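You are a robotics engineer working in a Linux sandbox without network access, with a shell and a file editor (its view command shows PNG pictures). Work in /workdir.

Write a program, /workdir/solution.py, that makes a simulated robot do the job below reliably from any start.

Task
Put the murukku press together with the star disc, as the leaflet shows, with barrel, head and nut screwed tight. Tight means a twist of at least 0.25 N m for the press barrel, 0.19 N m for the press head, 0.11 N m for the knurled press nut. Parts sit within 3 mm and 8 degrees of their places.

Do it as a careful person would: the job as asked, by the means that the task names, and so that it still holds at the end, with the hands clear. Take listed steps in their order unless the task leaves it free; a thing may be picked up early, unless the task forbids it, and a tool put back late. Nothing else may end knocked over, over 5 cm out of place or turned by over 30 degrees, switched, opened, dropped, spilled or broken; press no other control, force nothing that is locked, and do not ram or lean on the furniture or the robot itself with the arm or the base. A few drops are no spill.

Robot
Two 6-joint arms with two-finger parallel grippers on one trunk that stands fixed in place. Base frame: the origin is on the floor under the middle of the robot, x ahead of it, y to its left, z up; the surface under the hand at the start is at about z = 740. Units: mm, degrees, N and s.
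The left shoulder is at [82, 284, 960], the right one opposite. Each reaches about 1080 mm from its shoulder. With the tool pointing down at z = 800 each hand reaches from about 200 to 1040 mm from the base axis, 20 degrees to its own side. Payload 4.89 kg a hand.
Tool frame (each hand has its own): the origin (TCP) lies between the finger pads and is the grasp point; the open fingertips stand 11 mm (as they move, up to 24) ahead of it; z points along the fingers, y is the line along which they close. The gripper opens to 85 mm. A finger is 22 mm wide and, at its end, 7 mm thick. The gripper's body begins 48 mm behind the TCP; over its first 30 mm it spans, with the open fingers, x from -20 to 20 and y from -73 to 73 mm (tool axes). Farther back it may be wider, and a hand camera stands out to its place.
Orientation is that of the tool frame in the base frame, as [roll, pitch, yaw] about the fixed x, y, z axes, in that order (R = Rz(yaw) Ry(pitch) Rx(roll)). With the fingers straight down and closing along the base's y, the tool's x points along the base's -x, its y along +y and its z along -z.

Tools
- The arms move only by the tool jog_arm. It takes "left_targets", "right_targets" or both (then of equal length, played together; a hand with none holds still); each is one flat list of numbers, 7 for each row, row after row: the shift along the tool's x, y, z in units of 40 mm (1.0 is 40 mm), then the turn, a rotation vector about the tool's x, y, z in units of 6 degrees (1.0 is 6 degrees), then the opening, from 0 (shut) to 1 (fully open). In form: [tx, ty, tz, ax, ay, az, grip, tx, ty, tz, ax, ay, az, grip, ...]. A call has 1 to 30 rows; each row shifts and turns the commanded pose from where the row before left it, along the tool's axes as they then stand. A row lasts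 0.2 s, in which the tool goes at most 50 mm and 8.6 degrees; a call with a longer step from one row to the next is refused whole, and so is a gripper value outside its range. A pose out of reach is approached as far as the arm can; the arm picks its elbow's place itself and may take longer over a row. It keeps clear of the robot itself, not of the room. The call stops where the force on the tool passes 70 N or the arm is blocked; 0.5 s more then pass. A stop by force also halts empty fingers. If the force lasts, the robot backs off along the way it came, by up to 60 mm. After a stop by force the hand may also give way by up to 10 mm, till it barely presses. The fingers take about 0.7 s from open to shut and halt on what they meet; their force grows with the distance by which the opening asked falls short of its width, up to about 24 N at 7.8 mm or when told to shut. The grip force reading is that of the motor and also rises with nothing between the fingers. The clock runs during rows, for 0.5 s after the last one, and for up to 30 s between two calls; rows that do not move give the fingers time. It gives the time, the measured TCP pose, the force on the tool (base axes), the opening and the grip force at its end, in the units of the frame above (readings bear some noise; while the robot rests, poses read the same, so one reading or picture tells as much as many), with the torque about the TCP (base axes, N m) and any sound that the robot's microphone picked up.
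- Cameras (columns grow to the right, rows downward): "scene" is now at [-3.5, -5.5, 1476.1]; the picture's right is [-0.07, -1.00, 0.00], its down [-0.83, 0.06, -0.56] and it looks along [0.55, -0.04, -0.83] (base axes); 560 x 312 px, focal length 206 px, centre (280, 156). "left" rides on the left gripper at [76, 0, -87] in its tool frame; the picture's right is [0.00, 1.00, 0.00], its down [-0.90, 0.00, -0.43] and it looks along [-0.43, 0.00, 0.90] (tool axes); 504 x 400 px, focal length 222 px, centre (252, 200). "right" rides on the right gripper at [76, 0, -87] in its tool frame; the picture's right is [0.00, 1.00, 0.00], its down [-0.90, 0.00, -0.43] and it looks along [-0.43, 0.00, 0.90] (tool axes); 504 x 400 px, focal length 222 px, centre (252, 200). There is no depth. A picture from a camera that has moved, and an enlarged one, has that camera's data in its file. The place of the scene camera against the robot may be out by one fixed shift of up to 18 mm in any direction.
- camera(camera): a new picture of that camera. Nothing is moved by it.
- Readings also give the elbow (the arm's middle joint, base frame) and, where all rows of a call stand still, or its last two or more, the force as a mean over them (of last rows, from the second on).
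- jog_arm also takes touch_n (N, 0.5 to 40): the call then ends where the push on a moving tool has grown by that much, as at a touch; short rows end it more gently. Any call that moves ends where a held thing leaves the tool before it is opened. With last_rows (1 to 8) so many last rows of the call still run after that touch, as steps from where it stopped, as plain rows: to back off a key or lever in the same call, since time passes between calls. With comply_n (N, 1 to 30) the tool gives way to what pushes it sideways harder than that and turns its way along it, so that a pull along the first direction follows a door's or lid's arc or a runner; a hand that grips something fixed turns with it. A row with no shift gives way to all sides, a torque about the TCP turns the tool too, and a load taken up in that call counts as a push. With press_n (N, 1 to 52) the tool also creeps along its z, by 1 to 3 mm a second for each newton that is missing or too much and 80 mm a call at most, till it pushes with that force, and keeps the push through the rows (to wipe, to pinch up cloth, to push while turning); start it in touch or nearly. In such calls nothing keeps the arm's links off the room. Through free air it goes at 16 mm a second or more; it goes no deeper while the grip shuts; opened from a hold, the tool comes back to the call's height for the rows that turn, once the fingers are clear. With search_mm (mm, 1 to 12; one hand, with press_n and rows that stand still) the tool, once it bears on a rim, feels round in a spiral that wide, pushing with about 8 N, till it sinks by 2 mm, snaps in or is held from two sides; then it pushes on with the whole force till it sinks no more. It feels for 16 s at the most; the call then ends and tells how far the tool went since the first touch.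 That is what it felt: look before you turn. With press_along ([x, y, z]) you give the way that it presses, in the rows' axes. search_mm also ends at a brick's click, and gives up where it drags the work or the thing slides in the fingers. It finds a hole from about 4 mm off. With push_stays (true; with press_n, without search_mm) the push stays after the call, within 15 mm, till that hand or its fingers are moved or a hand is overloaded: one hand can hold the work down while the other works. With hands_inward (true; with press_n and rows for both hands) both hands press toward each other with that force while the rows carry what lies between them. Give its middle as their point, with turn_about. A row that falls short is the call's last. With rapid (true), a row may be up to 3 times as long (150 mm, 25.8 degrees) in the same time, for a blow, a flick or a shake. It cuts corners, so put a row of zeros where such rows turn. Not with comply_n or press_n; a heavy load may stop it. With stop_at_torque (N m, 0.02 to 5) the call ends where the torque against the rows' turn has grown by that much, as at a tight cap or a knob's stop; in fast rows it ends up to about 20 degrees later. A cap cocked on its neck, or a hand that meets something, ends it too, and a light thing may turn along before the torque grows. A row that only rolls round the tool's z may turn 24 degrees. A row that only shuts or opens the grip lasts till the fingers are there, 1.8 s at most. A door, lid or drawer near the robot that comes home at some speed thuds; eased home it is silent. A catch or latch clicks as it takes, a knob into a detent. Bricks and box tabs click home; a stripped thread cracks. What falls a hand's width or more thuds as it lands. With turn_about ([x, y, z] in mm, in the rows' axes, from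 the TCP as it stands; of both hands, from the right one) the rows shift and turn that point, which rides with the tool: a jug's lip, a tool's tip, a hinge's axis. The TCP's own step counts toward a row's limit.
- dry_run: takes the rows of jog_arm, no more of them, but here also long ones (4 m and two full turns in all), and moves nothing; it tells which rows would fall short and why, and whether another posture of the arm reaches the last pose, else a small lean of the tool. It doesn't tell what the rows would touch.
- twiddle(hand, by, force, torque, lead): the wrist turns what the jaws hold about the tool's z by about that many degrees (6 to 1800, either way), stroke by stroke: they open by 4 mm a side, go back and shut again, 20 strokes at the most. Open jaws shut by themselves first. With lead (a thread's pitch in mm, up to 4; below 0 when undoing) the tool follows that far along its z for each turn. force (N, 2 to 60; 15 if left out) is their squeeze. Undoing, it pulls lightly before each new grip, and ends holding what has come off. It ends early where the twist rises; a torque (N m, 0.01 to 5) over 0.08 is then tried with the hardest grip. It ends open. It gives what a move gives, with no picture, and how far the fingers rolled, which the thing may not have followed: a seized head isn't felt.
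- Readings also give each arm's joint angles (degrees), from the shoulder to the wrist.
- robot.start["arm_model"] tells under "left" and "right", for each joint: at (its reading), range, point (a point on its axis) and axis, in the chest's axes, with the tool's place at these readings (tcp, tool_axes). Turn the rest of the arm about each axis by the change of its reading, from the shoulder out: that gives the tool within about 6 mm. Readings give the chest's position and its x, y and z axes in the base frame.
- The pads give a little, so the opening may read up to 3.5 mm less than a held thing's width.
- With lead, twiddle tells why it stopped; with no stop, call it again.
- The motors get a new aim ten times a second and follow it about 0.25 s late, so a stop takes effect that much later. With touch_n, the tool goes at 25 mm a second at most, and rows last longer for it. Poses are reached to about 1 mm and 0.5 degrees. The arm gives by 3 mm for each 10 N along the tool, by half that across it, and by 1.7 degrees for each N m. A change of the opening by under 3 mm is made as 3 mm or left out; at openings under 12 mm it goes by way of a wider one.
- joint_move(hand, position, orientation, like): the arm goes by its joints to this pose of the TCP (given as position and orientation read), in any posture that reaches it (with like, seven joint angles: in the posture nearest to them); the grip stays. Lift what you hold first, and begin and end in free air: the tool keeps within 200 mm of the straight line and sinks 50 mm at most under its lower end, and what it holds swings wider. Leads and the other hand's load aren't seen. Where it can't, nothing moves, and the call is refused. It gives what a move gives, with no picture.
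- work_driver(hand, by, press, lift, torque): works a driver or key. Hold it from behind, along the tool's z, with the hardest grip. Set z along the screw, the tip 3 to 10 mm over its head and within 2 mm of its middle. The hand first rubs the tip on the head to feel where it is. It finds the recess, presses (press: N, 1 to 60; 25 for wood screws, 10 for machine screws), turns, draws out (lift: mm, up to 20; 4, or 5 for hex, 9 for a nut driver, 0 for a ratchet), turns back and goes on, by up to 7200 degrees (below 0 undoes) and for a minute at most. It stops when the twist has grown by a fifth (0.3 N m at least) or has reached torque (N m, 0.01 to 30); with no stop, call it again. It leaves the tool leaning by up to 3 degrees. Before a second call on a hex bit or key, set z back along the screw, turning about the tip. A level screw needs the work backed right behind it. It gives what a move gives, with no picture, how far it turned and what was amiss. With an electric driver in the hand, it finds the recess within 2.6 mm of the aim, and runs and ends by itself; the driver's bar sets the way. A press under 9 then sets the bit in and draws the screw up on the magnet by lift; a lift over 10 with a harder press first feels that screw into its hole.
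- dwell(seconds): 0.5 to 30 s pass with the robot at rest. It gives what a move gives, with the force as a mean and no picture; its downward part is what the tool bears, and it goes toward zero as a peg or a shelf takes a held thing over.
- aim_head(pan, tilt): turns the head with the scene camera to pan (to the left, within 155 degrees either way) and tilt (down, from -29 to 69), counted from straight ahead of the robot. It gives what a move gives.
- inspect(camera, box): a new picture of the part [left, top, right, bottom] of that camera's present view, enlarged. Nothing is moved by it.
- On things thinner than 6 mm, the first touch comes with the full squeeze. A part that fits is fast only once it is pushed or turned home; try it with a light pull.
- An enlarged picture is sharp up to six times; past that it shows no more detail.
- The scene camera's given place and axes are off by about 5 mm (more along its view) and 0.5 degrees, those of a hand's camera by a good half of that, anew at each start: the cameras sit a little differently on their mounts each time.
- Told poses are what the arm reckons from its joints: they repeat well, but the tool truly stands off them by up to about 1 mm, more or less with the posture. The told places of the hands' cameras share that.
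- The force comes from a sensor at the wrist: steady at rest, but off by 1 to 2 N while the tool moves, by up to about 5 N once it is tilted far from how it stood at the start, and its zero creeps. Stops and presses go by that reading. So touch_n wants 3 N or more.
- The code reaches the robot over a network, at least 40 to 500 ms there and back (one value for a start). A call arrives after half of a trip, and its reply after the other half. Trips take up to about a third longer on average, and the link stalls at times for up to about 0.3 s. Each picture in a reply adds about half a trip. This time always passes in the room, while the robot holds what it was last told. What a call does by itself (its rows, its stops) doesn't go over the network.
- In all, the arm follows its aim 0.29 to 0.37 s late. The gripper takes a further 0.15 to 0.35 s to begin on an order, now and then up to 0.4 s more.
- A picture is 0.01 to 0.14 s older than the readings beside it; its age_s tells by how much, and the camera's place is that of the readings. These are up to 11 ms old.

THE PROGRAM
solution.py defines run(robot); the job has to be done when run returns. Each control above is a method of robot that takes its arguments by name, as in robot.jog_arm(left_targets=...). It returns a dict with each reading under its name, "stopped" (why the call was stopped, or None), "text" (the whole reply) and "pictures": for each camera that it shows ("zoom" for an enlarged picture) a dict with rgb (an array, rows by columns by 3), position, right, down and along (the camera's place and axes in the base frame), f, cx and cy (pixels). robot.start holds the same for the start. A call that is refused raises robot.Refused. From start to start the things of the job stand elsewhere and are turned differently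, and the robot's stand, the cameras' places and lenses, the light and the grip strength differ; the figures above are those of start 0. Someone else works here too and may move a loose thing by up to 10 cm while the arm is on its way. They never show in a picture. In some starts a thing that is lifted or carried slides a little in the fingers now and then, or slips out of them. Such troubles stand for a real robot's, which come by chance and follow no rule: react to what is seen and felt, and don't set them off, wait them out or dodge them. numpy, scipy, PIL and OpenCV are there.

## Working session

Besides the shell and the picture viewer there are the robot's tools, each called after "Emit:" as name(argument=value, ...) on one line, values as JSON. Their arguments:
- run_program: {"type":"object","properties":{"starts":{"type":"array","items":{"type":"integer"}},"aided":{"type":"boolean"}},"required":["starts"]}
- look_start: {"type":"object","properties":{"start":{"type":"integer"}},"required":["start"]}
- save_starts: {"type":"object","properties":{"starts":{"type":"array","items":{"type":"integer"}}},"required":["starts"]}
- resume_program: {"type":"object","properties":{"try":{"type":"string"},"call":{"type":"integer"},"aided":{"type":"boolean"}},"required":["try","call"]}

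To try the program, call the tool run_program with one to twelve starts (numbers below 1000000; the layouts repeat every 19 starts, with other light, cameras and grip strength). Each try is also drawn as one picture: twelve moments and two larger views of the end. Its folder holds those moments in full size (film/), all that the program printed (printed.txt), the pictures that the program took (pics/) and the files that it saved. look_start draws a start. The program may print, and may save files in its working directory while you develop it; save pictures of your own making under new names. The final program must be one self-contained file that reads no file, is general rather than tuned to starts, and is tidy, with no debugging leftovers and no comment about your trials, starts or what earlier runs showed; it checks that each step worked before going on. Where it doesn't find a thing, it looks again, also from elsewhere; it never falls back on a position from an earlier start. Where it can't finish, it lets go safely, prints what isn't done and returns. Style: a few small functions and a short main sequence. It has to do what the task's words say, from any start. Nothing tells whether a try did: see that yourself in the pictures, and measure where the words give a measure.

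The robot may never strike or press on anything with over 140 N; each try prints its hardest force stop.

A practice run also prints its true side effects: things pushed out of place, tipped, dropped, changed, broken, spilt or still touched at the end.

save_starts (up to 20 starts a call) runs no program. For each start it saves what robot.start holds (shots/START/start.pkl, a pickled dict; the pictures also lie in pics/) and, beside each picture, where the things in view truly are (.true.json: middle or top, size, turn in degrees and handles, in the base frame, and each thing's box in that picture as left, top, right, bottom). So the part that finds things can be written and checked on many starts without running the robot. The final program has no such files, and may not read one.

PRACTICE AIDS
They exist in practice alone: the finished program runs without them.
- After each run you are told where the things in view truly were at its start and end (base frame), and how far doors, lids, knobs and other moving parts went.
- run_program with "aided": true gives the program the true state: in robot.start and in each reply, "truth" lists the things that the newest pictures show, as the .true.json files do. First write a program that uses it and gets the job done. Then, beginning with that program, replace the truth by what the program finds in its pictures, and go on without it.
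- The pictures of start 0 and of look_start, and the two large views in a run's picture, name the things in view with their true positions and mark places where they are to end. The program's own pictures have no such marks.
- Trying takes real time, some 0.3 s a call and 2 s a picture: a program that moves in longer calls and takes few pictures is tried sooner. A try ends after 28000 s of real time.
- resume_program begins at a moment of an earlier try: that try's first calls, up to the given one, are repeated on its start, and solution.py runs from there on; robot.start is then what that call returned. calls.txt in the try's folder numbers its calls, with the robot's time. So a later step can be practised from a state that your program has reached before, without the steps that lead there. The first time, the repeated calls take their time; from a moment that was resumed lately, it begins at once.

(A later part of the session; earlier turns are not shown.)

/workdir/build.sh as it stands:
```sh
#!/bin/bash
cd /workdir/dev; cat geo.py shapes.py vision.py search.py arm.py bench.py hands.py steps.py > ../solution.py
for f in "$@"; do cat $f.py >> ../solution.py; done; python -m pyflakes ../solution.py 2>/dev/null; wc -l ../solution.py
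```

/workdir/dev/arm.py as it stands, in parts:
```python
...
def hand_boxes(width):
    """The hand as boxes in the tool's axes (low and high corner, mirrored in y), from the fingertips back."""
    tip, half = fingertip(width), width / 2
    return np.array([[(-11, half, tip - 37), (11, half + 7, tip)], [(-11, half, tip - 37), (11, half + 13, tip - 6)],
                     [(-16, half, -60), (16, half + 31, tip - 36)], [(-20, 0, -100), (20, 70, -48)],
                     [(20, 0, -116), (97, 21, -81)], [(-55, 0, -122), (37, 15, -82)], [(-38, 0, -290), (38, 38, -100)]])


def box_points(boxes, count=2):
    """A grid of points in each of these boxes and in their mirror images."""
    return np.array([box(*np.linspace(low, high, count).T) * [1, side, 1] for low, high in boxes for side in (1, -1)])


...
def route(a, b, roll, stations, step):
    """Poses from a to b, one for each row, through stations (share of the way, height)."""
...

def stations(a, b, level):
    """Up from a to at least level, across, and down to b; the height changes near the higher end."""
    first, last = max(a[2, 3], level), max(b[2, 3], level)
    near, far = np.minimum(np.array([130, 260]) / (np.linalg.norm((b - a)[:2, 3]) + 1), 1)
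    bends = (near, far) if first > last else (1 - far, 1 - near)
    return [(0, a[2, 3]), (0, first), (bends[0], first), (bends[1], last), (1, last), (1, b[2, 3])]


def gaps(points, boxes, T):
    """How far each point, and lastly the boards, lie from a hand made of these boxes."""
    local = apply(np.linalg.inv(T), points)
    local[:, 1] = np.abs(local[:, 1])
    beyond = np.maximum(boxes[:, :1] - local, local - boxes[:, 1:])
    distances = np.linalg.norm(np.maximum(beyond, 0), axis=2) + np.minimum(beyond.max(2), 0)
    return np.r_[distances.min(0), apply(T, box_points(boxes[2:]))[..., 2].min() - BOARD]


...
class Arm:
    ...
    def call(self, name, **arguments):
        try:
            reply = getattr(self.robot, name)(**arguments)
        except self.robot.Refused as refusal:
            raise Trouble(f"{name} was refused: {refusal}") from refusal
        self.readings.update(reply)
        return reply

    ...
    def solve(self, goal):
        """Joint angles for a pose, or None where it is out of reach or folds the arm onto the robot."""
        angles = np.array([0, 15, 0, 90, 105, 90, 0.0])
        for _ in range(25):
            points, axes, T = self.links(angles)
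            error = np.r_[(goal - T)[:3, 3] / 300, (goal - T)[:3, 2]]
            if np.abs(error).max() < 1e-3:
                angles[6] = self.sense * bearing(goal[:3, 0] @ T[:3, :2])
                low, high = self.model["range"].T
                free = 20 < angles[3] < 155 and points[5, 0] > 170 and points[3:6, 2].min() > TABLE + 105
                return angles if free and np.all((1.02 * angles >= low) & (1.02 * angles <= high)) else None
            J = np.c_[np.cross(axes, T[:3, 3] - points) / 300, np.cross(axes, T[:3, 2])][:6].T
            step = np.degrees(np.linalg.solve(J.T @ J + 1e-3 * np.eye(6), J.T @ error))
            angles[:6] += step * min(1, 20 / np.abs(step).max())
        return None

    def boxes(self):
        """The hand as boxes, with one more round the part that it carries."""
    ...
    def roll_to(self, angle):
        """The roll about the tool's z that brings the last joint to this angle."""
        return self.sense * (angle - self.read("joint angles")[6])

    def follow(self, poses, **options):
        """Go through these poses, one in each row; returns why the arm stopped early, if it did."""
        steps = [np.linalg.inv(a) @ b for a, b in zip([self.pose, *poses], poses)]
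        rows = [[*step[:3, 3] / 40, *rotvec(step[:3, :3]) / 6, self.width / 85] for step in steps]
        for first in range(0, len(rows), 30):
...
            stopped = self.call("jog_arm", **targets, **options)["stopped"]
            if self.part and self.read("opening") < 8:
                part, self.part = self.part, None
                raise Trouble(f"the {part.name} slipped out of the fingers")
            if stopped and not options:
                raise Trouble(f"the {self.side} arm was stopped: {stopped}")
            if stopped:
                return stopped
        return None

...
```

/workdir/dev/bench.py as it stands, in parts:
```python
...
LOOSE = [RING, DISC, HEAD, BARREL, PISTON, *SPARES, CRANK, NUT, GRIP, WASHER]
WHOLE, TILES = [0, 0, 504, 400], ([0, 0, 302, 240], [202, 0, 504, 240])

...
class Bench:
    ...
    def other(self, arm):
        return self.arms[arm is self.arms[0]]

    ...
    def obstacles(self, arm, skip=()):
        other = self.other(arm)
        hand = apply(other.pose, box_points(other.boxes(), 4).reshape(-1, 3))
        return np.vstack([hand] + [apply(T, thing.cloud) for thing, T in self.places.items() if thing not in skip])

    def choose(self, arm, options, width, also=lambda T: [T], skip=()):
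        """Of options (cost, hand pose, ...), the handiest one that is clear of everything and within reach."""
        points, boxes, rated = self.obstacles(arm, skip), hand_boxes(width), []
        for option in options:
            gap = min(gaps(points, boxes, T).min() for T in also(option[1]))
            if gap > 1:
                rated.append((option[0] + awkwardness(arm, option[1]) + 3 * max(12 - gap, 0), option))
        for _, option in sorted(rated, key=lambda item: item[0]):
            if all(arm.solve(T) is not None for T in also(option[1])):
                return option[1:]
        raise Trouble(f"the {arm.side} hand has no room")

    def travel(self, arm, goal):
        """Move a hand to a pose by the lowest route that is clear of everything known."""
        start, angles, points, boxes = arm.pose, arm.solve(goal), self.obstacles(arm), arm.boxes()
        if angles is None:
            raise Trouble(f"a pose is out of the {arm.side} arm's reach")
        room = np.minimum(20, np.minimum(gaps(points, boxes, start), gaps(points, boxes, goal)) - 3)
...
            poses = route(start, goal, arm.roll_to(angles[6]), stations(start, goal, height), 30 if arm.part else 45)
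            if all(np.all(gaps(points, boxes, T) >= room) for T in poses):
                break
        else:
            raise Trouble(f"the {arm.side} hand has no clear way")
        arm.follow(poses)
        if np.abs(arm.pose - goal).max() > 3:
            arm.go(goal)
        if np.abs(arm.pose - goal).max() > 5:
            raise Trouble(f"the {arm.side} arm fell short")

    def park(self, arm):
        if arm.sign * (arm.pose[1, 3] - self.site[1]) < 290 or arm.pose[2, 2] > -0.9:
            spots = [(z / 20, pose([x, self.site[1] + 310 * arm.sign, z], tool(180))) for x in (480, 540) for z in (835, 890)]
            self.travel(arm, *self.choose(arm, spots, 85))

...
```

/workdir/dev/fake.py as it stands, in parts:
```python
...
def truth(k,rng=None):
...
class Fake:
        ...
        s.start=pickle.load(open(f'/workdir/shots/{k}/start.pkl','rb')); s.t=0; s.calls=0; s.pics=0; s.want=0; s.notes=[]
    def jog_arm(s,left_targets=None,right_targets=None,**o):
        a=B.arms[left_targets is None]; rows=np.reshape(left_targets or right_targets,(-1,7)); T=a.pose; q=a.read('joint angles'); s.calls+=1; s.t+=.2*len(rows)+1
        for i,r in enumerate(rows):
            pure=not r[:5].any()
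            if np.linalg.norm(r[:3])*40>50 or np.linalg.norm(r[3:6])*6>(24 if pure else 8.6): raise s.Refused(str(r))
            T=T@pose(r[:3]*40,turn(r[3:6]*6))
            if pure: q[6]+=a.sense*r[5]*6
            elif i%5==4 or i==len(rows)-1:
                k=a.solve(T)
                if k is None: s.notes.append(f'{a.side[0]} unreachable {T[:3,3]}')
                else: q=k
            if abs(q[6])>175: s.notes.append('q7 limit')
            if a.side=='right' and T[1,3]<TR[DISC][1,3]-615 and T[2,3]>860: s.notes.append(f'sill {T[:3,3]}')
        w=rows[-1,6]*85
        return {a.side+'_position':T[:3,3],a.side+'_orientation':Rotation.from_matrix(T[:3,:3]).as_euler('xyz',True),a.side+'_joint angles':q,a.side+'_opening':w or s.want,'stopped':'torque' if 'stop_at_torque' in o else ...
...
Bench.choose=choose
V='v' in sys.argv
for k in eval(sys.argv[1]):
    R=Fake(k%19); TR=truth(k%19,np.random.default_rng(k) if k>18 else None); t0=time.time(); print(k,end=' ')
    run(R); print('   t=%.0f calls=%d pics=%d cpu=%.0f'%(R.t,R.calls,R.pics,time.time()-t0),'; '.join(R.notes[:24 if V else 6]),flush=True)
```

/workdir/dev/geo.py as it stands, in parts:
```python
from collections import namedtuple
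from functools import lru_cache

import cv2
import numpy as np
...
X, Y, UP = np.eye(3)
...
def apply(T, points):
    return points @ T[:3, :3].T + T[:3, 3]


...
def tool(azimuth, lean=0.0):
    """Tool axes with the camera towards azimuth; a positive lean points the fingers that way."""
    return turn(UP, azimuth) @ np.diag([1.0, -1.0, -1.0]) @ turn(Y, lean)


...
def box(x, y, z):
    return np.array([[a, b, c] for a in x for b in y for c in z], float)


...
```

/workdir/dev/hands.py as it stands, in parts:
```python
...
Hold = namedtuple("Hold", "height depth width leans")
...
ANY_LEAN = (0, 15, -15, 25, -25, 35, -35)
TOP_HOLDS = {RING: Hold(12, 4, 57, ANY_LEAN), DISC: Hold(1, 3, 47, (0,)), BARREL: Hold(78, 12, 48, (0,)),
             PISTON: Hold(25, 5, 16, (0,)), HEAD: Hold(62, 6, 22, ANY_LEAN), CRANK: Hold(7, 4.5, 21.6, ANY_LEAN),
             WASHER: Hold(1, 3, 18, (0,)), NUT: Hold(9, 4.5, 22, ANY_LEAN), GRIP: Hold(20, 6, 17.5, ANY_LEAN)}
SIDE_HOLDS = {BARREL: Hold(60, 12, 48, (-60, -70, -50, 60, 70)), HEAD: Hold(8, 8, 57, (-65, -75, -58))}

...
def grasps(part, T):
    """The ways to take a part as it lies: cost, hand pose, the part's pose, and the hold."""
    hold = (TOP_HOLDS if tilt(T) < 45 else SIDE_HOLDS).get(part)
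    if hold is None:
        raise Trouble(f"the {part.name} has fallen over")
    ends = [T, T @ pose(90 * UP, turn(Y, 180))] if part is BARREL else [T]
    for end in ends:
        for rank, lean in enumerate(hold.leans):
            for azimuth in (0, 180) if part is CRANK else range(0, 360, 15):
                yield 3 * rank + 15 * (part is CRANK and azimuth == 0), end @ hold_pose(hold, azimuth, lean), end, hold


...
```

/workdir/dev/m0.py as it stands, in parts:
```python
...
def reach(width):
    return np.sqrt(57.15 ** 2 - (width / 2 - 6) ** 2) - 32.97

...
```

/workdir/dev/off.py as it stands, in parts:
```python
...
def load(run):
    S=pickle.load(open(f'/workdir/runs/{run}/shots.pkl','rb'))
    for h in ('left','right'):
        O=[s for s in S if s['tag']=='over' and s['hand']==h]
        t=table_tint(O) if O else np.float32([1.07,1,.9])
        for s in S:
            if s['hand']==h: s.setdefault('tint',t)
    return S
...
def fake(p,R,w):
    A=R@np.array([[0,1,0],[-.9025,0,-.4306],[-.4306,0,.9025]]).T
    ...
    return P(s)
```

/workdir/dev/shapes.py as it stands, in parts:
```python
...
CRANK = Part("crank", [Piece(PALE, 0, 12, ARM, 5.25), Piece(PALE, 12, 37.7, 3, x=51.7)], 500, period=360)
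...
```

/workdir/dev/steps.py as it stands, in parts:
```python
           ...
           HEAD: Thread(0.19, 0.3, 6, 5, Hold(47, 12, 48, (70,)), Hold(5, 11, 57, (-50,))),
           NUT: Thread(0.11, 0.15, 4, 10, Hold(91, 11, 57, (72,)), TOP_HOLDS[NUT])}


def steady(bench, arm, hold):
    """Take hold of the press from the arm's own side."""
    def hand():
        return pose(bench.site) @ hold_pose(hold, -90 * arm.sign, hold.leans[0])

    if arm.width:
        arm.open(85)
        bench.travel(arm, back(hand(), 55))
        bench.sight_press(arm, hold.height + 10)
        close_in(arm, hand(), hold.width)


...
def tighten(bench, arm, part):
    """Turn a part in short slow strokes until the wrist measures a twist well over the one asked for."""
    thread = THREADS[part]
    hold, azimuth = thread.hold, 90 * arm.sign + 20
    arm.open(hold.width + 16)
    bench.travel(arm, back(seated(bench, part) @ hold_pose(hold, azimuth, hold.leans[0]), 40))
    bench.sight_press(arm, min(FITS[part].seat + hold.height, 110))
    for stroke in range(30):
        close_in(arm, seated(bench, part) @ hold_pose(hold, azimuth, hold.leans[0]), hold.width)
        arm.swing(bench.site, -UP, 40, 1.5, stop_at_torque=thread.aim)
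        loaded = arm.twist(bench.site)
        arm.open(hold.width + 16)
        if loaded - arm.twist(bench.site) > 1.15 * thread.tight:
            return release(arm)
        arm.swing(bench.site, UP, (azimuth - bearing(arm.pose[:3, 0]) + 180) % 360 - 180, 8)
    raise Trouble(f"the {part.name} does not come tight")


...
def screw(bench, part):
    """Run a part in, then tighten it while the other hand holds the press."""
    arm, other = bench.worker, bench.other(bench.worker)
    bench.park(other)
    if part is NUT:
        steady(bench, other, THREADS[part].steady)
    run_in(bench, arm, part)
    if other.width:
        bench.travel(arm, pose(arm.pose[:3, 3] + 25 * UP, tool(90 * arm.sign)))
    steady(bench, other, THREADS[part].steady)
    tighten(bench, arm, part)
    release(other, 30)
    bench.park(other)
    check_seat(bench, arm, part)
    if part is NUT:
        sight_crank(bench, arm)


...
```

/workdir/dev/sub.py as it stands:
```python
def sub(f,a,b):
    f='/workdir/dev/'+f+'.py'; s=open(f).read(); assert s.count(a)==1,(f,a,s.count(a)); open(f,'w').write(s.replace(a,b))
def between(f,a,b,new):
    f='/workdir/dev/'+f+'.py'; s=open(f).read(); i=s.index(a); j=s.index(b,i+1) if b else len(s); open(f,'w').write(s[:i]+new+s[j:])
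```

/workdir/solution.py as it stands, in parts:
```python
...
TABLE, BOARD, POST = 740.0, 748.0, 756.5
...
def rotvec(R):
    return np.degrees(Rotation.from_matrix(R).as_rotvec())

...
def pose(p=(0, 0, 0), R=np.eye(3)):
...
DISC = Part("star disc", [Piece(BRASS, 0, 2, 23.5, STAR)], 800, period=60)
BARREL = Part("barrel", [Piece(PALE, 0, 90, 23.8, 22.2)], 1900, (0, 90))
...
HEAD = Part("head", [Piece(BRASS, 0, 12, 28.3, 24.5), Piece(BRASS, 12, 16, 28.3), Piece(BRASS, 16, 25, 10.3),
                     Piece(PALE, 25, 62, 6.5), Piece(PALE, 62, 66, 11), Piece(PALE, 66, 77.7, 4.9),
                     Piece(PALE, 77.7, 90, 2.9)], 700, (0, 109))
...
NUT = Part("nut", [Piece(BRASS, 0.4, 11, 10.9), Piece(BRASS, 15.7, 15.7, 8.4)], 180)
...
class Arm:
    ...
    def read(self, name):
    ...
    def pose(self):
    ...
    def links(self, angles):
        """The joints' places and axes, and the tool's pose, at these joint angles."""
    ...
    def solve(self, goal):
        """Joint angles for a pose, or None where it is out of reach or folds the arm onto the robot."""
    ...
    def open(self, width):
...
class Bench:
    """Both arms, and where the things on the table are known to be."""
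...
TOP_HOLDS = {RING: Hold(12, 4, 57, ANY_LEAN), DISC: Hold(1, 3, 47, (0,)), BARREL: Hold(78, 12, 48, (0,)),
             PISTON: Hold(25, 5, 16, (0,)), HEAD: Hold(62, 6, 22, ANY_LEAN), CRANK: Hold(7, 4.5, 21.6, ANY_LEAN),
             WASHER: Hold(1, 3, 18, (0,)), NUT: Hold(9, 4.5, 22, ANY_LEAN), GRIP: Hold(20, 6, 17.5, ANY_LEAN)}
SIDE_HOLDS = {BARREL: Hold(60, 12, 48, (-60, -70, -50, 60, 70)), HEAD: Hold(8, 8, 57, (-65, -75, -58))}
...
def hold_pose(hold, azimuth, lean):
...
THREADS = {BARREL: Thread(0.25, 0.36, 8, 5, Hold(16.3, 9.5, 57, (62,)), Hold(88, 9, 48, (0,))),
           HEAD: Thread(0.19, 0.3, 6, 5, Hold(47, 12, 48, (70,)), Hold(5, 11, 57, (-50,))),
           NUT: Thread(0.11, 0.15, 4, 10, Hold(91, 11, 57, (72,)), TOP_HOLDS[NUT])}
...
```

```bash
cd /workdir; cat > /tmp/t.py <<'E'
import pickle
exec(open('/workdir/solution.py').read()); np.set_printoptions(precision=0,suppress=True,linewidth=200)
class R: start=pickle.load(open('/workdir/shots/0/start.pkl','rb'))
b=Bench(R); TABLE=0
for a,h in ((b.arms[1],THREADS[BARREL].steady),(b.arms[1],THREADS[HEAD].steady),(b.arms[0],THREADS[NUT].steady)):
  print(a.side,h)
  for site in ((529,-64),(429,-11),(457,-108),(525,35),(725,35)):
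    line=''
    for d in (-25,0,25):
        T=pose([*site,740])@hold_pose(h,(-90+d)*a.sign,h.leans[0]); q=a.solve(T)
        line+=f'  az{(-90+d)*a.sign} '+(str(a.links(q)[0][4:6].ravel())+' q7 %.0f q6 %.0f'%(q[6],q[5]) if q is not None else 'None')
    print(site,line)
E
python /tmp/t.py
```

```text
right Hold(height=16.3, depth=9.5, width=57, leans=(62,))
(529, -64)   az115 [ 547. -396.  934.  543. -269.  934.] q7 48 q6 36  az90 [ 429. -413.  875.  429. -287.  875.] q7 90 q6 28  az65 [ 367. -397.  808.  360. -270.  808.] q7 139 q6 39
(429, -11)   az115 [ 455. -352.  921.  436. -226.  921.] q7 58 q6 32  az90 [ 350. -373.  850.  333. -247.  850.] q7 106 q6 29  az65 [ 303. -352.  798.  272. -229.  798.] q7 150 q6 47
(457, -108)   az115 [ 470. -433.  941.  476. -306.  941.] q7 42 q6 39  az90 [ 345. -446.  896.  360. -319.  896.] q7 76 q6 29  az65 [ 269. -430.  820.  280. -303.  820.] q7 128 q6 34
(525, 35)   az115 [ 555. -310.  914.  529. -186.  914.] q7 63 q6 31  az90 [ 459. -331.  839.  433. -206.  839.] q7 114 q6 30  az65 [ 408. -306.  796.  371. -185.  796.] q7 152 q6 49
(725, 35)   az115 [ 751. -306.  921.  732. -180.  921.] q7 58 q6 32  az90 [ 648. -327.  848.  629. -202.  848.] q7 107 q6 29  az65 [ 591. -305.  800.  566. -180.  800.] q7 148 q6 45
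right Hold(height=47, depth=12, width=48, leans=(70,))
(529, -64)   az115 [ 564. -406.  948.  562. -279.  948.] q7 37 q6 31  az90 [ 425. -424.  881.  429. -297.  881.] q7 85 q6 20  az65 [ 368. -406.  796.  366. -279.  796.] q7 145 q6 33
(429, -11)   az115 [ 469. -361.  937.  453. -235.  937.] q7 47 q6 26  az90 [ 346. -383.  846.  333. -257.  846.] q7 107 q6 21  az65 [ 305. -360.  787.  279. -236.  788.] q7 156 q6 41
(457, -108)   az115 [ 488. -444.  953.  497. -318.  953.] q7 31 q6 35  az90 [ 347. -456.  911.  365. -330.  911.] q7 66 q6 22  az65 [ 266. -439.  808.  281. -313.  808.] q7 133 q6 27
(525, 35)   az115 [ 567. -319.  930.  544. -194.  930.] q7 53 q6 25  az90 [ 458. -342.  830.  436. -217.  830.] q7 118 q6 22  az65 [ 412. -315.  786.  378. -192.  786.] q7 158 q6 44
(725, 35)   az115 [ 765. -316.  936.  748. -190.  936.] q7 48 q6 26  az90 [ 647. -339.  840.  631. -213.  840.] q7 110 q6 21  az65 [ 596. -314.  788.  573. -189.  788.] q7 154 q6 40
left Hold(height=91, depth=11, width=57, leans=(72,))
(529, -64)   az-115 [576. 295. 963. 548. 171. 963.] q7 55 q6 22  az-90 [477. 317. 852. 449. 193. 852.] q7 127 q6 22  az-65 [429. 286. 818. 388. 166. 818.] q7 162 q6 47
(429, -11)   az-115 [474. 343. 972. 453. 218. 972.] q7 48 q6 24  az-90 [359. 367. 866. 340. 241. 866.] q7 117 q6 20  az-65 [320. 339. 819. 285. 217. 819.] q7 160 q6 44
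(457, -108)   az-115 [509. 259. 940. 468. 139. 940.] q7 71 q6 19  az-90 [437. 273. 836. 393. 154. 835.] q7 140 q6 27  az-65 [383. 238. 816. 323. 126. 816.] q7 167 q6 55
(525, 35)   az-115 [567. 382. 983. 559. 255. 983.] q7 38 q6 28  az-90 [429. 403. 900. 425. 276. 900.] q7 95 q6 18  az-65 [382. 383. 824. 370. 256. 824.] q7 152 q6 35
(725, 35)   az-115 [767. 381. 985. 761. 254. 985.] q7 37 q6 28  az-90 [627. 402. 903. 625. 275. 903.] q7 93 q6 18  az-65 [576. 381. 826. 568. 255. 826.] q7 150 q6 33
```

```bash
cd /workdir; python - <<'E'
exec(open('/workdir/dev/sub.py').read())
sub('steps','hold_pose(hold, -90 * arm.sign, hold.leans[0])','hold_pose(hold, -ACROSS * arm.sign, hold.leans[0])')
sub('steps','thread.hold, 90 * arm.sign + 20','thread.hold, ACROSS * arm.sign + 20')
sub('steps','tool(90 * arm.sign)','tool(ACROSS * arm.sign)')
sub('steps','''TOP_HOLDS[NUT])}
''','''TOP_HOLDS[NUT])}
ACROSS = 102
''')
E
./build.sh; cat >> dev/fake.py <<'E'
E
python - <<'E'
s=open('/workdir/dev/fake.py').read()
s=s.replace("V='v' in sys.argv","""t0_=Bench.travel
def travel(b,arm,goal):
    if V and arm.part is NUT:
        start=arm.pose; pts=b.obstacles(arm); bx=arm.boxes(); room=np.minimum(20,np.minimum(gaps(pts,bx,start),gaps(pts,bx,goal))-3)
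        for T in route(start,goal,arm.roll_to(arm.solve(goal)[6]),stations(start,goal,0),30):
            d=gaps(pts,bx,T)-room; i=d.argmin(); print(T[:3,3],d[i],np.r_[pts,[[0,0,0]]][i])
    t0_(b,arm,goal)
Bench.travel=travel
V='v' in sys.argv""")
open('/tmp/f2.py','w').write(s)
E
export OMP_NUM_THREADS=1 OPENBLAS_NUM_THREADS=1; python /tmp/f2.py "[0]" v | head -22
```

```text
1109 ../solution.py
0 [ 590. -318.  807.] 11.34999838032627 [0. 0. 0.]
[ 586. -293.  807.] 11.34999838032627 [0. 0. 0.]
[ 581. -269.  807.] 11.34999838032627 [0. 0. 0.]
[ 577. -244.  807.] 11.34999838032627 [0. 0. 0.]
[ 572. -220.  807.] 11.34999838032627 [0. 0. 0.]
[ 569. -202.  831.] 34.92856980889769 [0. 0. 0.]
[ 566. -184.  855.] 58.50714123746911 [0. 0. 0.]
[ 562. -165.  878.] 56.87167871380741 [535. -23. 902.]
[ 559. -147.  902.] 43.36306810712901 [540. -18. 928.]
[ 555. -129.  925.] 41.4584769252748 [540. -18. 928.]
[ 552. -111.  949.] 40.85605901724949 [540. -18. 928.]
[549. -92. 972.] 37.414959330654504 [540. -18. 928.]
[544. -67. 972.] 16.841657532389192 [540. -18. 928.]
[539. -41. 972.] 1.1055495112180402 [540. -18. 928.]
[534. -16. 972.] -3.300000744062995 [537. -12. 928.]
[530.  10. 972.] -0.11425191550983271 [537. -12. 928.]
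[525.  35. 972.] 10.399999175593425 [525.  38. 914.]
Done.
   t=761 calls=284 pics=163 cpu=7 ri- gap43 az180 lean0 q7 24; st- gap23 az180 lean0 q7 0; st+ gap48 az-180 lean-0 q7 27; ba- gap37 az-165 lean30 q7 7; ba+ gap25 az135 lean-60 q7 -15; pi- gap30 az180 lean0 q7 12; pi+ gap120 az180 lean0 q7 27; he- gap47 az44 lean34 q7 -141; he+ gap20 az90 lean-75 q7 -87; cr- gap15 az-157 lean15 q7 -36; cr+ gap175 az105 lean15 q7 102; wa- gap42 az180 lean0 q7 7; wa+ gap175 az-180 lean-0 q7 27; nu- gap43 az180 lean0 q7 -6; nu+ gap178 az180 lean-0 q7 32; sill [ 595. -342.  867.]; sill [ 595. -342.  897.]; sill [ 595. -342.  927.]; sill [ 595. -342.  957.]; sill [ 595. -342.  987.]; gr- gap38 az165 lean15 q7 4; gr+ gap51 az165 lean15 q7 38
```

```bash
cd /workdir; python - <<'E'
exec(open('/workdir/dev/sub.py').read())
between('arm','def stations(','def gaps(','''def stations(a, b, lifts):
    """Up from a, across, and down to b, by these two lifts; the height changes near the higher end."""
    first, last = lifts + [a[2, 3], b[2, 3]]
    near, far = np.minimum(np.array([130, 260]) / (np.linalg.norm((b - a)[:2, 3]) + 1), 1)
    bends = (near, far) if first > last else (1 - far, 1 - near)
    return [(0, a[2, 3]), (0, first), (bends[0], first), (bends[1], last), (1, last), (1, b[2, 3])]


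''')
sub('bench','for height in np.arange(min(start[2, 3], goal[2, 3]), 1100, 15):','for lifts in sorted(box(LIFTS, LIFTS, [0])[:, :2], key=sum):')
sub('bench','stations(start, goal, height)','stations(start, goal, lifts)')
sub('bench','WHOLE, TILES =','LIFTS = (0, 15, 30, 50, 75, 110, 160, 220)\nWHOLE, TILES =')
sub('hands','yield 3 * rank','yield 5 * rank')
E
./build.sh;export OMP_NUM_THREADS=1 OPENBLAS_NUM_THREADS=1; (python dev/fake.py "range(0,19,2)" > /tmp/f1.txt &  python dev/fake.py "range(1,19,2)" > /tmp/f2.txt; wait); cat /tmp/f1.txt /tmp/f2.txt | tr -s ' ' | paste -sd' ' | sed 's/ \([0-9]* \(Done\|[a-z_]* (\)\)/\n\1/g' | cut -c1-330
```

```text
1110 ../solution.py
0 Done.  t=758 calls=284 pics=163 cpu=6 
2 Done.  t=761 calls=285 pics=163 cpu=6 
4 Done.  t=756 calls=284 pics=163 cpu=6 
6 Done.  t=767 calls=286 pics=163 cpu=6 
8 Done.  t=757 calls=284 pics=163 cpu=6 
10 Done.  t=751 calls=284 pics=163 cpu=6 
12 screw (nut): the left hand has no clear way screw (nut): the left hand has no clear way screw (nut): the left hand has no clear way screw (nut): the left hand has no clear way Not done: screw (nut), fit_part (grip)  t=600 calls=230 pics=139 cpu=10 
14 Done.  t=757 calls=284 pics=163 cpu=6 
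16 Done.  t=763 calls=286 pics=163 cpu=6 
18 Done.  t=758 calls=284 pics=163 cpu=6 
1 fit_part (star disc): the left hand has no room fit_part (star disc): the left hand has no room fit_part (star disc): the left hand has no room fit_part (star disc): the left hand has no room Not done: fit_part (star disc), fit_part (barrel), screw (barrel), fit_part (piston), fit_part (head), screw (head), fit_part (crank), f
3 Done.  t=766 calls=286 pics=163 cpu=6 
5 screw (nut): the left hand has no clear way screw (nut): the left hand has no clear way screw (nut): the left hand has no clear way screw (nut): the left hand has no clear way Not done: screw (nut), fit_part (grip)  t=603 calls=228 pics=139 cpu=10 
7 Done.  t=760 calls=284 pics=163 cpu=6 
9 fit_part (head): the left hand has no room fit_part (head): the left hand has no room fit_part (head): the left hand has no room fit_part (head): the left hand has no room Not done: fit_part (head), screw (head), fit_part (crank), fit_part (washer), fit_part (nut), screw (nut), fit_part (grip)  t=353 calls=129 pics=96 cpu=4 
11 Done.  t=754 calls=284 pics=163 cpu=6 
13 fit_part (head): the left hand has no room fit_part (head): the left hand has no room fit_part (head): the left hand has no room fit_part (head): the left hand has no room Not done: fit_part (head), screw (head), fit_part (crank), fit_part (washer), fit_part (nut), screw (nut), fit_part (grip)  t=354 calls=131 pics=96 cpu=4 b
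15 Done.  t=753 calls=285 pics=163 cpu=6 
17 screw (nut): the left hand has no clear way screw (nut): the left hand has no clear way screw (nut): the left hand has no clear way screw (nut): the left hand has no clear way Not done: screw (nut), fit_part (grip)  t=604 calls=229 pics=139 cpu=10 /workdir/dev/fake.py:59: RuntimeWarning: invalid value encountered in arccos
  lean=np.degrees(np.arccos(-T[2,2]))
/workdir/dev/fake.py:59: RuntimeWarning: invalid value encountered in arccos
  lean=np.degrees(np.arccos(-T[2,2]))
```

```bash
cd /workdir; cat > /tmp/t.py <<'E'
import sys; sys.argv=['x','[]']
exec(open('/workdir/dev/fake.py').read().replace("exec(open('/workdir/solution.py').read()","exec(open('/workdir/solution.py').read().replace('return angles if free and','return angles if True or')"))
b=Bench(Fake(0))
def show(a,H,tag):
    q=a.solve(H)
    if q is None: print(tag,a.side,None); return
    P=a.links(q)[0]; print(tag,a.side,'elbow %.1f q7 %.0f'%(q[3],q[6]),'w1',P[4],'w2',P[5],'lean %.0f'%np.degrees(np.arccos(-H[2,2]*.999999)))
T=truth(1)[DISC]
for le in (0,8,15): show(b.arms[0],pose(T[:3,3])@hold_pose(TOP_HOLDS[DISC],180,le),f'disc {le}')
for k in (9,13,3):
    T=truth(k)[HEAD]
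    for a in b.arms:
        for az,le in ((180,-65),(180,-75),(0,75),(0,85),(20,85),(-20,85)): show(a,T@hold_pose(SIDE_HOLDS[HEAD],az,le),f'head {k} az{az} {le}')
E
python /tmp/t.py; grep -n -i "dry_run" -r dev/e*.py | head -5; grep -h -i "short\|itself" runs/*/printed.txt | cut -c1-260 | sort | uniq | head -8
```

```text
disc 0 left elbow 155.3 q7 11 w1 [ 224.  382. 1018.] w2 [ 201.  257. 1018.] lean 0
disc 8 left elbow 150.0 q7 9 w1 [ 258.  380. 1030.] w2 [ 237.  255. 1030.] lean 8
disc 15 left elbow 145.4 q7 8 w1 [ 290.  379. 1035.] w2 [ 271.  253. 1035.] lean 15
head 9 az180 -65 left elbow 156.2 q7 170 w1 [216. 399. 891.] w2 [205. 272. 891.] lean 44
head 9 az180 -75 left elbow 154.0 q7 170 w1 [242. 391. 932.] w2 [227. 265. 932.] lean 34
head 9 az0 75 left elbow 154.0 q7 -10 w1 [242. 391. 932.] w2 [227. 265. 932.] lean 34
head 9 az0 85 left elbow 149.4 q7 -10 w1 [274. 381. 969.] w2 [256. 256. 969.] lean 24
head 9 az20 85 left elbow 150.7 q7 -25 w1 [268. 437. 971.] w2 [283. 311. 971.] lean 31
head 9 az-20 85 left elbow 144.2 q7 3 w1 [289. 312. 956.] w2 [238. 196. 956.] lean 31
head 9 az180 -65 right elbow 83.8 q7 -103 w1 [342. 119. 944.] w2 [231. 179. 944.] lean 44
head 9 az180 -75 right elbow 83.9 q7 -104 w1 [368. 104. 973.] w2 [259. 170. 973.] lean 34
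head 9 az0 75 right elbow 83.9 q7 76 w1 [368. 104. 973.] w2 [259. 170. 973.] lean 34
head 9 az0 85 right elbow 83.3 q7 74 w1 [396.  89. 997.] w2 [291. 160. 997.] lean 24
head 9 az20 85 right elbow 61.3 q7 82 w1 [ 434.  172. 1021.] w2 [ 327.  241. 1021.] lean 31
head 9 az-20 85 right elbow 98.7 q7 66 w1 [372.  12. 949.] w2 [270.  88. 949.] lean 31
head 13 az180 -65 left elbow 149.4 q7 -149 w1 [212. 289. 874.] w2 [132. 190. 874.] lean 50
head 13 az180 -75 left elbow 150.5 q7 -148 w1 [225. 297. 916.] w2 [153. 193. 916.] lean 40
head 13 az0 75 left elbow 150.5 q7 32 w1 [225. 297. 916.] w2 [153. 193. 916.] lean 40
head 13 az0 85 left elbow 149.3 q7 31 w1 [245. 303. 953.] w2 [180. 193. 953.] lean 30
head 13 az20 85 left elbow 158.2 q7 17 w1 [208. 377. 926.] w2 [178. 254. 926.] lean 36
head 13 az-20 85 left elbow 138.0 q7 46 w1 [278. 223. 971.] w2 [195. 127. 971.] lean 36
head 13 az180 -65 right elbow 107.9 q7 -132 w1 [266.  10. 888.] w2 [152.  66. 888.] lean 50
head 13 az180 -75 right elbow 107.8 q7 -130 w1 [288.   4. 929.] w2 [178.  65. 929.] lean 40
head 13 az0 75 right elbow 107.8 q7 50 w1 [288.   4. 929.] w2 [178.  65. 929.] lean 40
head 13 az0 85 right elbow 106.2 q7 50 w1 [315.  -0. 964.] w2 [208.  67. 964.] lean 30
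head 13 az20 85 right elbow 91.4 q7 62 w1 [323.  86. 987.] w2 [211. 146. 987.] lean 36
head 13 az-20 85 right elbow 117.0 q7 42 w1 [319. -81. 925.] w2 [220.  -2. 925.] lean 36
head 3 az180 -65 left elbow 157.0 q7 133 w1 [202. 339. 927.] w2 [143. 226. 927.] lean 38
head 3 az180 -75 left elbow 152.4 q7 136 w1 [221. 306. 960.] w2 [151. 200. 960.] lean 28
head 3 az0 75 left elbow 152.4 q7 -44 w1 [221. 306. 960.] w2 [151. 200. 960.] lean 28
head 3 az0 85 left elbow 146.6 q7 -41 w1 [240. 268. 987.] w2 [160. 169. 987.] lean 18
head 3 az20 85 left elbow 140.0 q7 -54 w1 [ 298.  278. 1005.] w2 [ 236.  167. 1005.] lean 27
head 3 az-20 85 left elbow 148.5 q7 -30 w1 [194. 241. 953.] w2 [ 95. 161. 953.] lean 27
head 3 az180 -65 right elbow 99.0 q7 -30 w1 [ 298.   51. 1022.] w2 [ 185.  110. 1022.] lean 38
head 3 az180 -75 right elbow 106.4 q7 -35 w1 [ 294.    5. 1032.] w2 [ 184.   68. 1032.] lean 28
head 3 az0 75 right elbow 106.4 q7 145 w1 [ 294.    5. 1032.] w2 [ 184.   68. 1032.] lean 28
head 3 az0 85 right elbow 113.5 q7 140 w1 [ 291.  -43. 1034.] w2 [ 184.   26. 1034.] lean 18
head 3 az20 85 right elbow 104.6 q7 133 w1 [ 365.  -31. 1041.] w2 [ 266.   49. 1041.] lean 27
head 3 az-20 85 right elbow 120.9 q7 145 w1 [ 224.  -53. 1002.] w2 [ 109.    1. 1002.] lean 27
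dev/e15.py:5:    r=a.bot.robot.dry_run(**{a.side+'_targets':[*(R0.T@(p-p0)/40),*(rotvec(R0.T@R)/6),1]})
[ -9.6  -0.3   0.  160.6 160.3  90.   -9.6] {'stopped': None, 'text': "right hand would fall short: row 1 (row 1: the arm would meet the robot's body; short by 8.0 mm and 0.0 degrees; no clear posture reaches the last pose from here; it does with the tool turn
```

```bash
cd /workdir; cat > dev/reach.py <<'E'
# DEBUG
import pickle
def run(robot):
    b=Bench(robot); rng=np.random.default_rng(int(b.arms[0].pose[0,3])); out=[]
    for a in b.arms: b.travel(a,pose([520,330*a.sign if a.sign>0 else -280,900],tool(180)))
    n=0
    while n<330:
        a=b.arms[rng.integers(2)]
        H=pose([rng.uniform(230,430),a.sign*rng.uniform(0,450),rng.uniform(760,840)],tool(rng.uniform(0,360),rng.uniform(-55,55)*rng.integers(0,3).clip(0,1)))
        q=a.solve(H)
        if q is None: continue
        P=a.links(q)[0]
        if P[5,0]>260 or P[5,0]<60: continue
        n+=1; s=a.pose; roll=a.roll_to(q[6]); ps=[between(s,H,roll,t) for t in np.linspace(0,1,9)]
        rows=[[*st[:3,3]/40,*rotvec(st[:3,:3])/6,.7] for st in [np.linalg.inv(u)@v for u,v in zip(ps,ps[1:])]]
        r=robot.dry_run(**{a.side+'_targets':np.ravel(rows).tolist()})
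        out.append((a.side,H,q,P,r['text'][:600],[k for k in r if not k.startswith(('left','right'))]))
    pickle.dump(out,open('reach.pkl','wb'))
E
./build.sh reach; sed -i 's/return angles if free and/return angles if True and/' solution.py
```

```text
1128 ../solution.py
```

Emit:
run_program(starts=[0,1])

```text
start 0: the program ran to its end; ended at 52 s after 332 calls; force stops 0; side effects: none; picture: runs/029_start0/film.png
truly, at the start (base frame, mm): press ring middle [532.0, -63.0, 749.0], turned -107.0 degrees; star disc middle [395.0, 285.0, 758.0], turned 90.0 degrees; press piston middle [522.0, 185.0, 763.0], turned -77.0 degrees; press crank middle [353.0, -382.0, 759.0], turned 23.0 degrees; press washer middle [485.0, 235.0, 757.0], turned 90.0 degrees; crank grip middle [309.0, -326.0, 754.0], turned -150.0 degrees; press barrel middle [604.0, 335.0, 772.0], turned -165.0 degrees; press head middle [485.0, 361.0, 765.0], turned -136.0 degrees; knurled press nut middle [595.0, -342.0, 757.0], turned 47.0 degrees; towel middle [748.0, -164.0, 763.0], its own corners [[807.0, -182.0, 741.0], [778.0, -259.0, 741.0], [778.0, -248.0, 750.0], [782.0, -48.0, 741.0]], 23% lying open; murukku press leaflet middle [789.0, 207.0, 873.0], turned -95.0 degrees; press disc board middle [480.0, 285.0, 748.0], turned -90.0 degrees; ribbon disc middle [395.0, 375.0, 758.0], turned 90.0 degrees; press crank board middle [484.0, -299.0, 744.0], turned -93.0 degrees; sieve disc middle [395.0, 195.0, 758.0], turned 90.0 degrees
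truly, at the end (base frame, mm): press ring middle [532.0, -63.0, 749.0], turned -107.0 degrees; star disc middle [395.0, 285.0, 758.0], turned 90.0 degrees; press piston middle [522.0, 185.0, 763.0], turned -77.0 degrees; press crank middle [353.0, -382.0, 759.0], turned 23.0 degrees; press washer middle [485.0, 235.0, 757.0], turned 90.0 degrees; crank grip middle [309.0, -326.0, 754.0], turned -150.0 degrees; press barrel middle [604.0, 335.0, 772.0], turned -165.0 degrees; press head middle [485.0, 361.0, 765.0], turned -136.0 degrees; knurled press nut middle [595.0, -342.0, 757.0], turned 47.0 degrees; press crank board middle [484.0, -299.0, 744.0], turned -93.0 degrees; press disc board middle [480.0, 285.0, 748.0], turned -90.0 degrees; ribbon disc middle [395.0, 375.0, 758.0], turned 90.0 degrees; sieve disc middle [395.0, 195.0, 758.0], turned 90.0 degrees; towel middle [748.0, -164.0, 763.0], its own corners [[807.0, -182.0, 741.0], [778.0, -259.0, 741.0], [778.0, -248.0, 750.0], [782.0, -48.0, 741.0]], 23% lying open; murukku press leaflet middle [789.0, 207.0, 873.0], turned -95.0 degrees

start 1: the program ran to its end; ended at 111 s after 332 calls; force stops 0; side effects: none; picture: runs/029_start1/film.png
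truly, at the start (base frame, mm): press ring middle [389.0, 6.0, 749.0], turned -58.0 degrees; star disc middle [299.0, 239.0, 758.0], turned 88.0 degrees; press piston middle [507.0, 131.0, 763.0], turned 26.0 degrees; press crank middle [367.0, -385.0, 767.0], turned -43.0 degrees; crank grip middle [541.0, -384.0, 762.0], turned -49.0 degrees; press barrel middle [500.0, 207.0, 772.0], turned -111.0 degrees; press head middle [375.0, 292.0, 765.0], turned 113.0 degrees; knurled press nut middle [455.0, -377.0, 757.0], turned 95.0 degrees; murukku press leaflet middle [751.0, 145.0, 873.0], turned -86.0 degrees; towel middle [698.0, -214.0, 763.0], its own corners [[757.0, -232.0, 741.0], [728.0, -309.0, 741.0], [728.0, -298.0, 750.0], [732.0, -98.0, 741.0]], 23% lying open; press disc board middle [384.0, 236.0, 748.0], turned -92.0 degrees; press crank board middle [412.0, -368.0, 744.0], turned -109.0 degrees
truly, at the end (base frame, mm): press ring middle [389.0, 6.0, 749.0], turned -58.0 degrees; star disc middle [299.0, 239.0, 758.0], turned 88.0 degrees; press piston middle [507.0, 131.0, 763.0], turned 26.0 degrees; press crank middle [367.0, -385.0, 767.0], turned -43.0 degrees; crank grip middle [541.0, -384.0, 762.0], turned -49.0 degrees; press barrel middle [500.0, 207.0, 772.0], turned -111.0 degrees; press head middle [375.0, 292.0, 765.0], turned 113.0 degrees; knurled press nut middle [455.0, -377.0, 757.0], turned 95.0 degrees; press crank board middle [412.0, -368.0, 744.0], turned -109.0 degrees; press disc board middle [384.0, 236.0, 748.0], turned -92.0 degrees; towel middle [698.0, -214.0, 763.0], its own corners [[757.0, -232.0, 741.0], [728.0, -309.0, 741.0], [728.0, -298.0, 750.0], [732.0, -98.0, 741.0]], 23% lying open; ribbon disc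 middle [302.0, 329.0, 758.0], turned 88.0 degrees; murukku press leaflet middle [751.0, 145.0, 873.0], turned -86.0 degrees; sieve disc middle [296.0, 149.0, 758.0], turned 88.0 degrees
```

```bash
cd /workdir; cat > /tmp/t.py <<'E'
import pickle,numpy as np,re,collections,cv2
np.set_printoptions(precision=0,suppress=True,linewidth=200)
D=sum([pickle.load(open(f'runs/029_start{k}/reach.pkl','rb')) for k in (0,1)],[])
print(D[0][5]); print(collections.Counter(re.sub(r'[-\d.]+','N',d[4])[:230] for d in D).most_common(7))
bad=np.array(['row 8' in d[4] or 'no clear posture' in d[4] or '8 (' in d[4] for d in D]); anyb=np.array(['short' in d[4] for d in D]); print(bad.sum(),anyb.sum(),len(D))
P=np.array([d[3] for d in D]); Q=np.array([d[2] for d in D]); sg=np.array([1 if d[0]=='left' else -1 for d in D])
im=np.full((600,1500,3),255,np.uint8)
wc=np.array([d[1][:3,3]-242*d[1][:3,2] for d in D])
for i in range(len(D)):
    c=(0,0,255) if bad[i] else (0,160,255) if anyb[i] else (0,160,0)
    m=cv2.MARKER_CROSS if sg[i]>0 else cv2.MARKER_SQUARE
    cv2.drawMarker(im,(int(P[i,5,0]*1.7),int(550-(Q[i,3]-110)*9)),c,m,5)
    cv2.drawMarker(im,(500+int(P[i,5,0]*1.7),int(550-P[i,5,1]*sg[i])),c,m,5)
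    cv2.drawMarker(im,(1000+int(np.linalg.norm(P[i,5]-P[i,1])*1.2),int(550-(Q[i,3]-110)*9)),c,m,5)
for x in range(0,300,50):
    for o,k in ((0,1.7),(500,1.7),(1000,1.2)): cv2.putText(im,str(x),(o+int(x*k),595),0,.4,(0,0,0))
for e in range(110,170,5): cv2.putText(im,str(e),(0,550-(e-110)*9),0,.4,(0,0,0))
for e in range(0,550,100): cv2.putText(im,str(e),(500,550-e),0,.4,(0,0,0))
cv2.imwrite('/tmp/a.png',im)
E
python /tmp/t.py
```

```text
['stopped', 'text', 'every row is in reach', 'pictures']
[('every row is in reach', 623), ("left hand would fall short: row N (row N: the arm would meet the robot's body; short by N mm and N degrees; no clear posture reaches the last pose from here; it does with the tool turned by [N, N, N] degrees about the base axes)", 20), ("right hand would fall short: row N (row N: the arm would meet the robot's body; short by N mm and N degrees; no clear posture reaches the last pose from here; it does with the tool turned by [N, N, N] degrees about the base axes)", 14), ("right hand would fall short: row N, N (row N: the arm would meet the robot's body; short by N mm and N degrees; no clear posture reaches the last pose from here; it does with the tool turned by [N, N, N] degrees about the base axe", 2), ("left hand would fall short: row N, N (row N: the arm would meet the robot's body; short by N mm and N degrees; no clear posture reaches the last pose from here; it does with the tool turned by [N, N, N] degrees about the base axes", 1)]
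37 37 660
```

View /tmp/a.png

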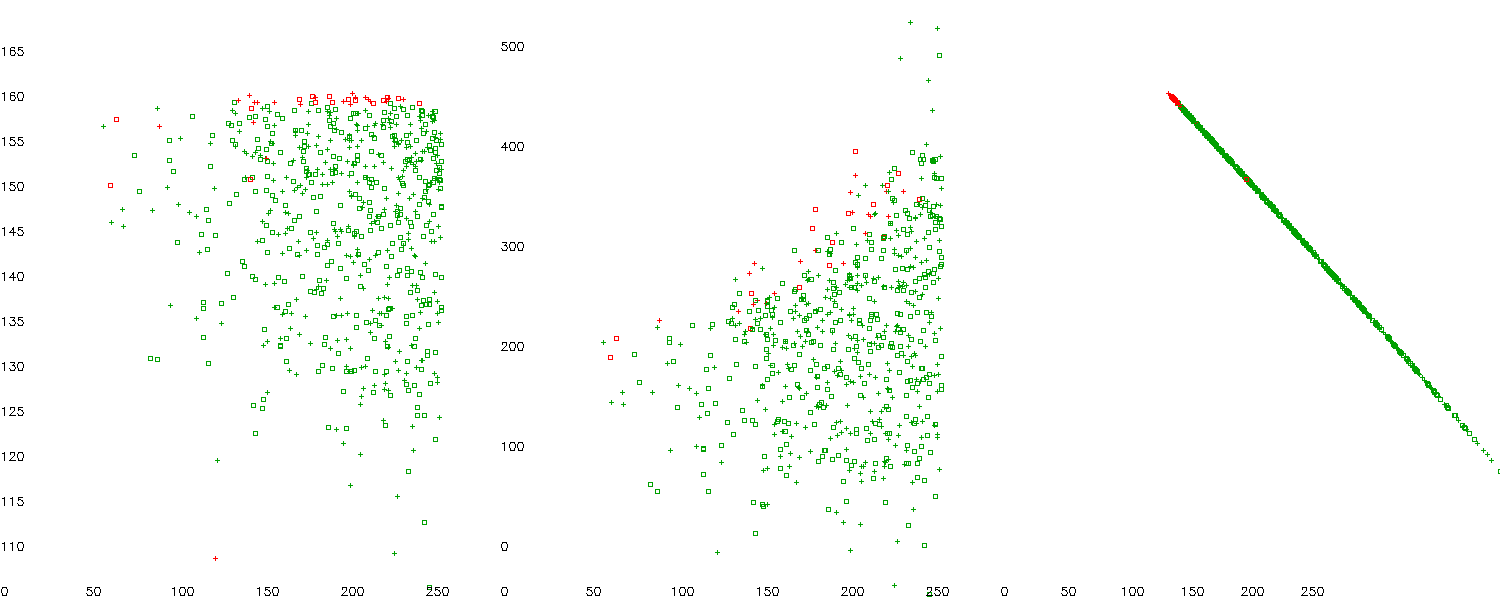

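```bash
cd /workdir; python - <<'E'
exec(open('/workdir/dev/sub.py').read())
sub('arm','free = 20 < angles[3] < 155 and points[5, 0] > 170 and','free = 20 < angles[3] < 157.5 and points[5, 0] > 110 and')
sub('arm','''    def follow(self, poses, **options):
        """Go through these poses, one in each row; returns why the arm stopped early, if it did."""
        steps = [np.linalg.inv(a) @ b for a, b in zip([self.pose, *poses], poses)]
        rows = [[*step[:3, 3] / 40, *rotvec(step[:3, :3]) / 6, self.width / 85] for step in steps]
        for first in range(0, len(rows), 30):
            targets = {f"{self.side}_targets": np.round(rows[first:first + 30], 6).ravel().tolist()}
            stopped = self.call("jog_arm", **targets, **options)["stopped"]
''','''    def targets(self, poses):
        """The rows that lead through these poses, split into calls."""
        steps = [np.linalg.inv(a) @ b for a, b in zip([self.pose, *poses], poses)]
        rows = np.round([[*step[:3, 3] / 40, *rotvec(step[:3, :3]) / 6, self.width / 85] for step in steps], 6)
        return [{f"{self.side}_targets": rows[first:first + 30].ravel().tolist()} for first in range(0, len(rows), 30)]

    def reaches(self, goal):
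        angles = self.solve(goal)
        if angles is None:
            return False
        poses = [between(self.pose, goal, self.roll_to(angles[6]), share) for share in np.linspace(0.2, 1, 5)]
        return "no clear posture" not in self.call("dry_run", **self.targets(poses)[0])["text"]

    def follow(self, poses, **options):
        """Go through these poses, one in each row; returns why the arm stopped early, if it did."""
        for targets in self.targets(poses):
            stopped = self.call("jog_arm", **targets, **options)["stopped"]
''')
sub('bench','all(arm.solve(T) is not None for T in also(option[1]))','all(map(arm.reaches, also(option[1])))')
sub('hands','(-65, -75, -58)','(-65, -75, -58, 75, 85)')
sub('hands','''    for end in ends:
        for rank, lean in enumerate(hold.leans):
            for azimuth in (0, 180) if part is CRANK else range(0, 360, 15):
                yield 5 * rank + 15 * (part is CRANK and azimuth == 0), end @ hold_pose(hold, azimuth, lean), end, hold
''','''    tips, floor = box_points(hand_boxes(hold.width)[:2]), apply(T, part.points)[:, 2].min() - 5
    for end, (rank, lean), azimuth in product(ends, enumerate(hold.leans), range(0, 360, 180 if part is CRANK else 15)):
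        hand = end @ hold_pose(hold, azimuth, lean)
        if apply(hand, tips)[..., 2].min() > floor + 5 * (hold.width > 47):
            yield 5 * rank + 15 * (part is CRANK and azimuth == 0), hand, end, hold
''')
sub('hands','DISC: Hold(1, 3, 47, (0,))','DISC: Hold(1, 3, 47, (0, 8, -8))')
sub('geo','from functools import lru_cache\n','from functools import lru_cache\nfrom itertools import product\n')
sub('steps','''    if arm.width:
        arm.open(85)
''','''    if arm.width:
        bench.park(bench.other(arm))
        arm.open(85)
''')
sub('steps','''    if other.width:
        bench.travel(arm, pose(arm.pose[:3, 3] + 25 * UP, tool(ACROSS * arm.sign)))
''','')
s=open('dev/fake.py').read().replace("    def jog_arm(","    def dry_run(s,**k): s.calls+=1; return {'text':''}\n    def jog_arm(").replace("np.arccos(-T[2,2])","np.arccos(-T[2,2]*.99999)")
s=s.replace("print(k,end=' ')","OUT=[]; print=lambda m:OUT.append(m)").replace("run(R); print('   t=","run(R); del print; print(k,OUT[0],len(OUT),'t=")
open('dev/fake.py','w').write(s)
E
./build.sh;export OMP_NUM_THREADS=1 OPENBLAS_NUM_THREADS=1; (python dev/fake.py "range(0,57,2)" > /tmp/f1.txt &  python dev/fake.py "range(1,57,2)" > /tmp/f2.txt; wait); cat /tmp/f1.txt /tmp/f2.txt | sort -n | grep -v "cpu=[0-9]* $" | cut -c1-250
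```

```text
1121 ../solution.py
13 Done. 1 t=778 calls=379 pics=163 cpu=6 ba+ gap4 az90 lean-70 q7 -58; l unreachable [575. -56. 812.]
26 fit_part (piston): the left hand has no clear way 5 t=433 calls=213 pics=87 cpu=4 pi- gap2 az103 lean-17 q7 -54
35 fit_part (piston): the left hand has no clear way 5 t=358 calls=177 pics=84 cpu=7 pi- gap6 az109 lean25 q7 -38; pi- gap6 az123 lean-25 q7 -23; pi- gap6 az123 lean-25 q7 -23; pi- gap6 az123 lean-25 q7 -23
37 fit_part (piston): the left hand has no clear way 5 t=411 calls=211 pics=87 cpu=4 pi- gap10 az-163 lean19 q7 34
41 Done. 1 t=783 calls=380 pics=163 cpu=6 he- gap8 az-108 lean28 q7 90
45 Done. 1 t=786 calls=379 pics=163 cpu=6 ba+ gap4 az60 lean-70 q7 -137
55 Done. 1 t=765 calls=374 pics=163 cpu=6 cr- gap6 az99 lean0 q7 46
```

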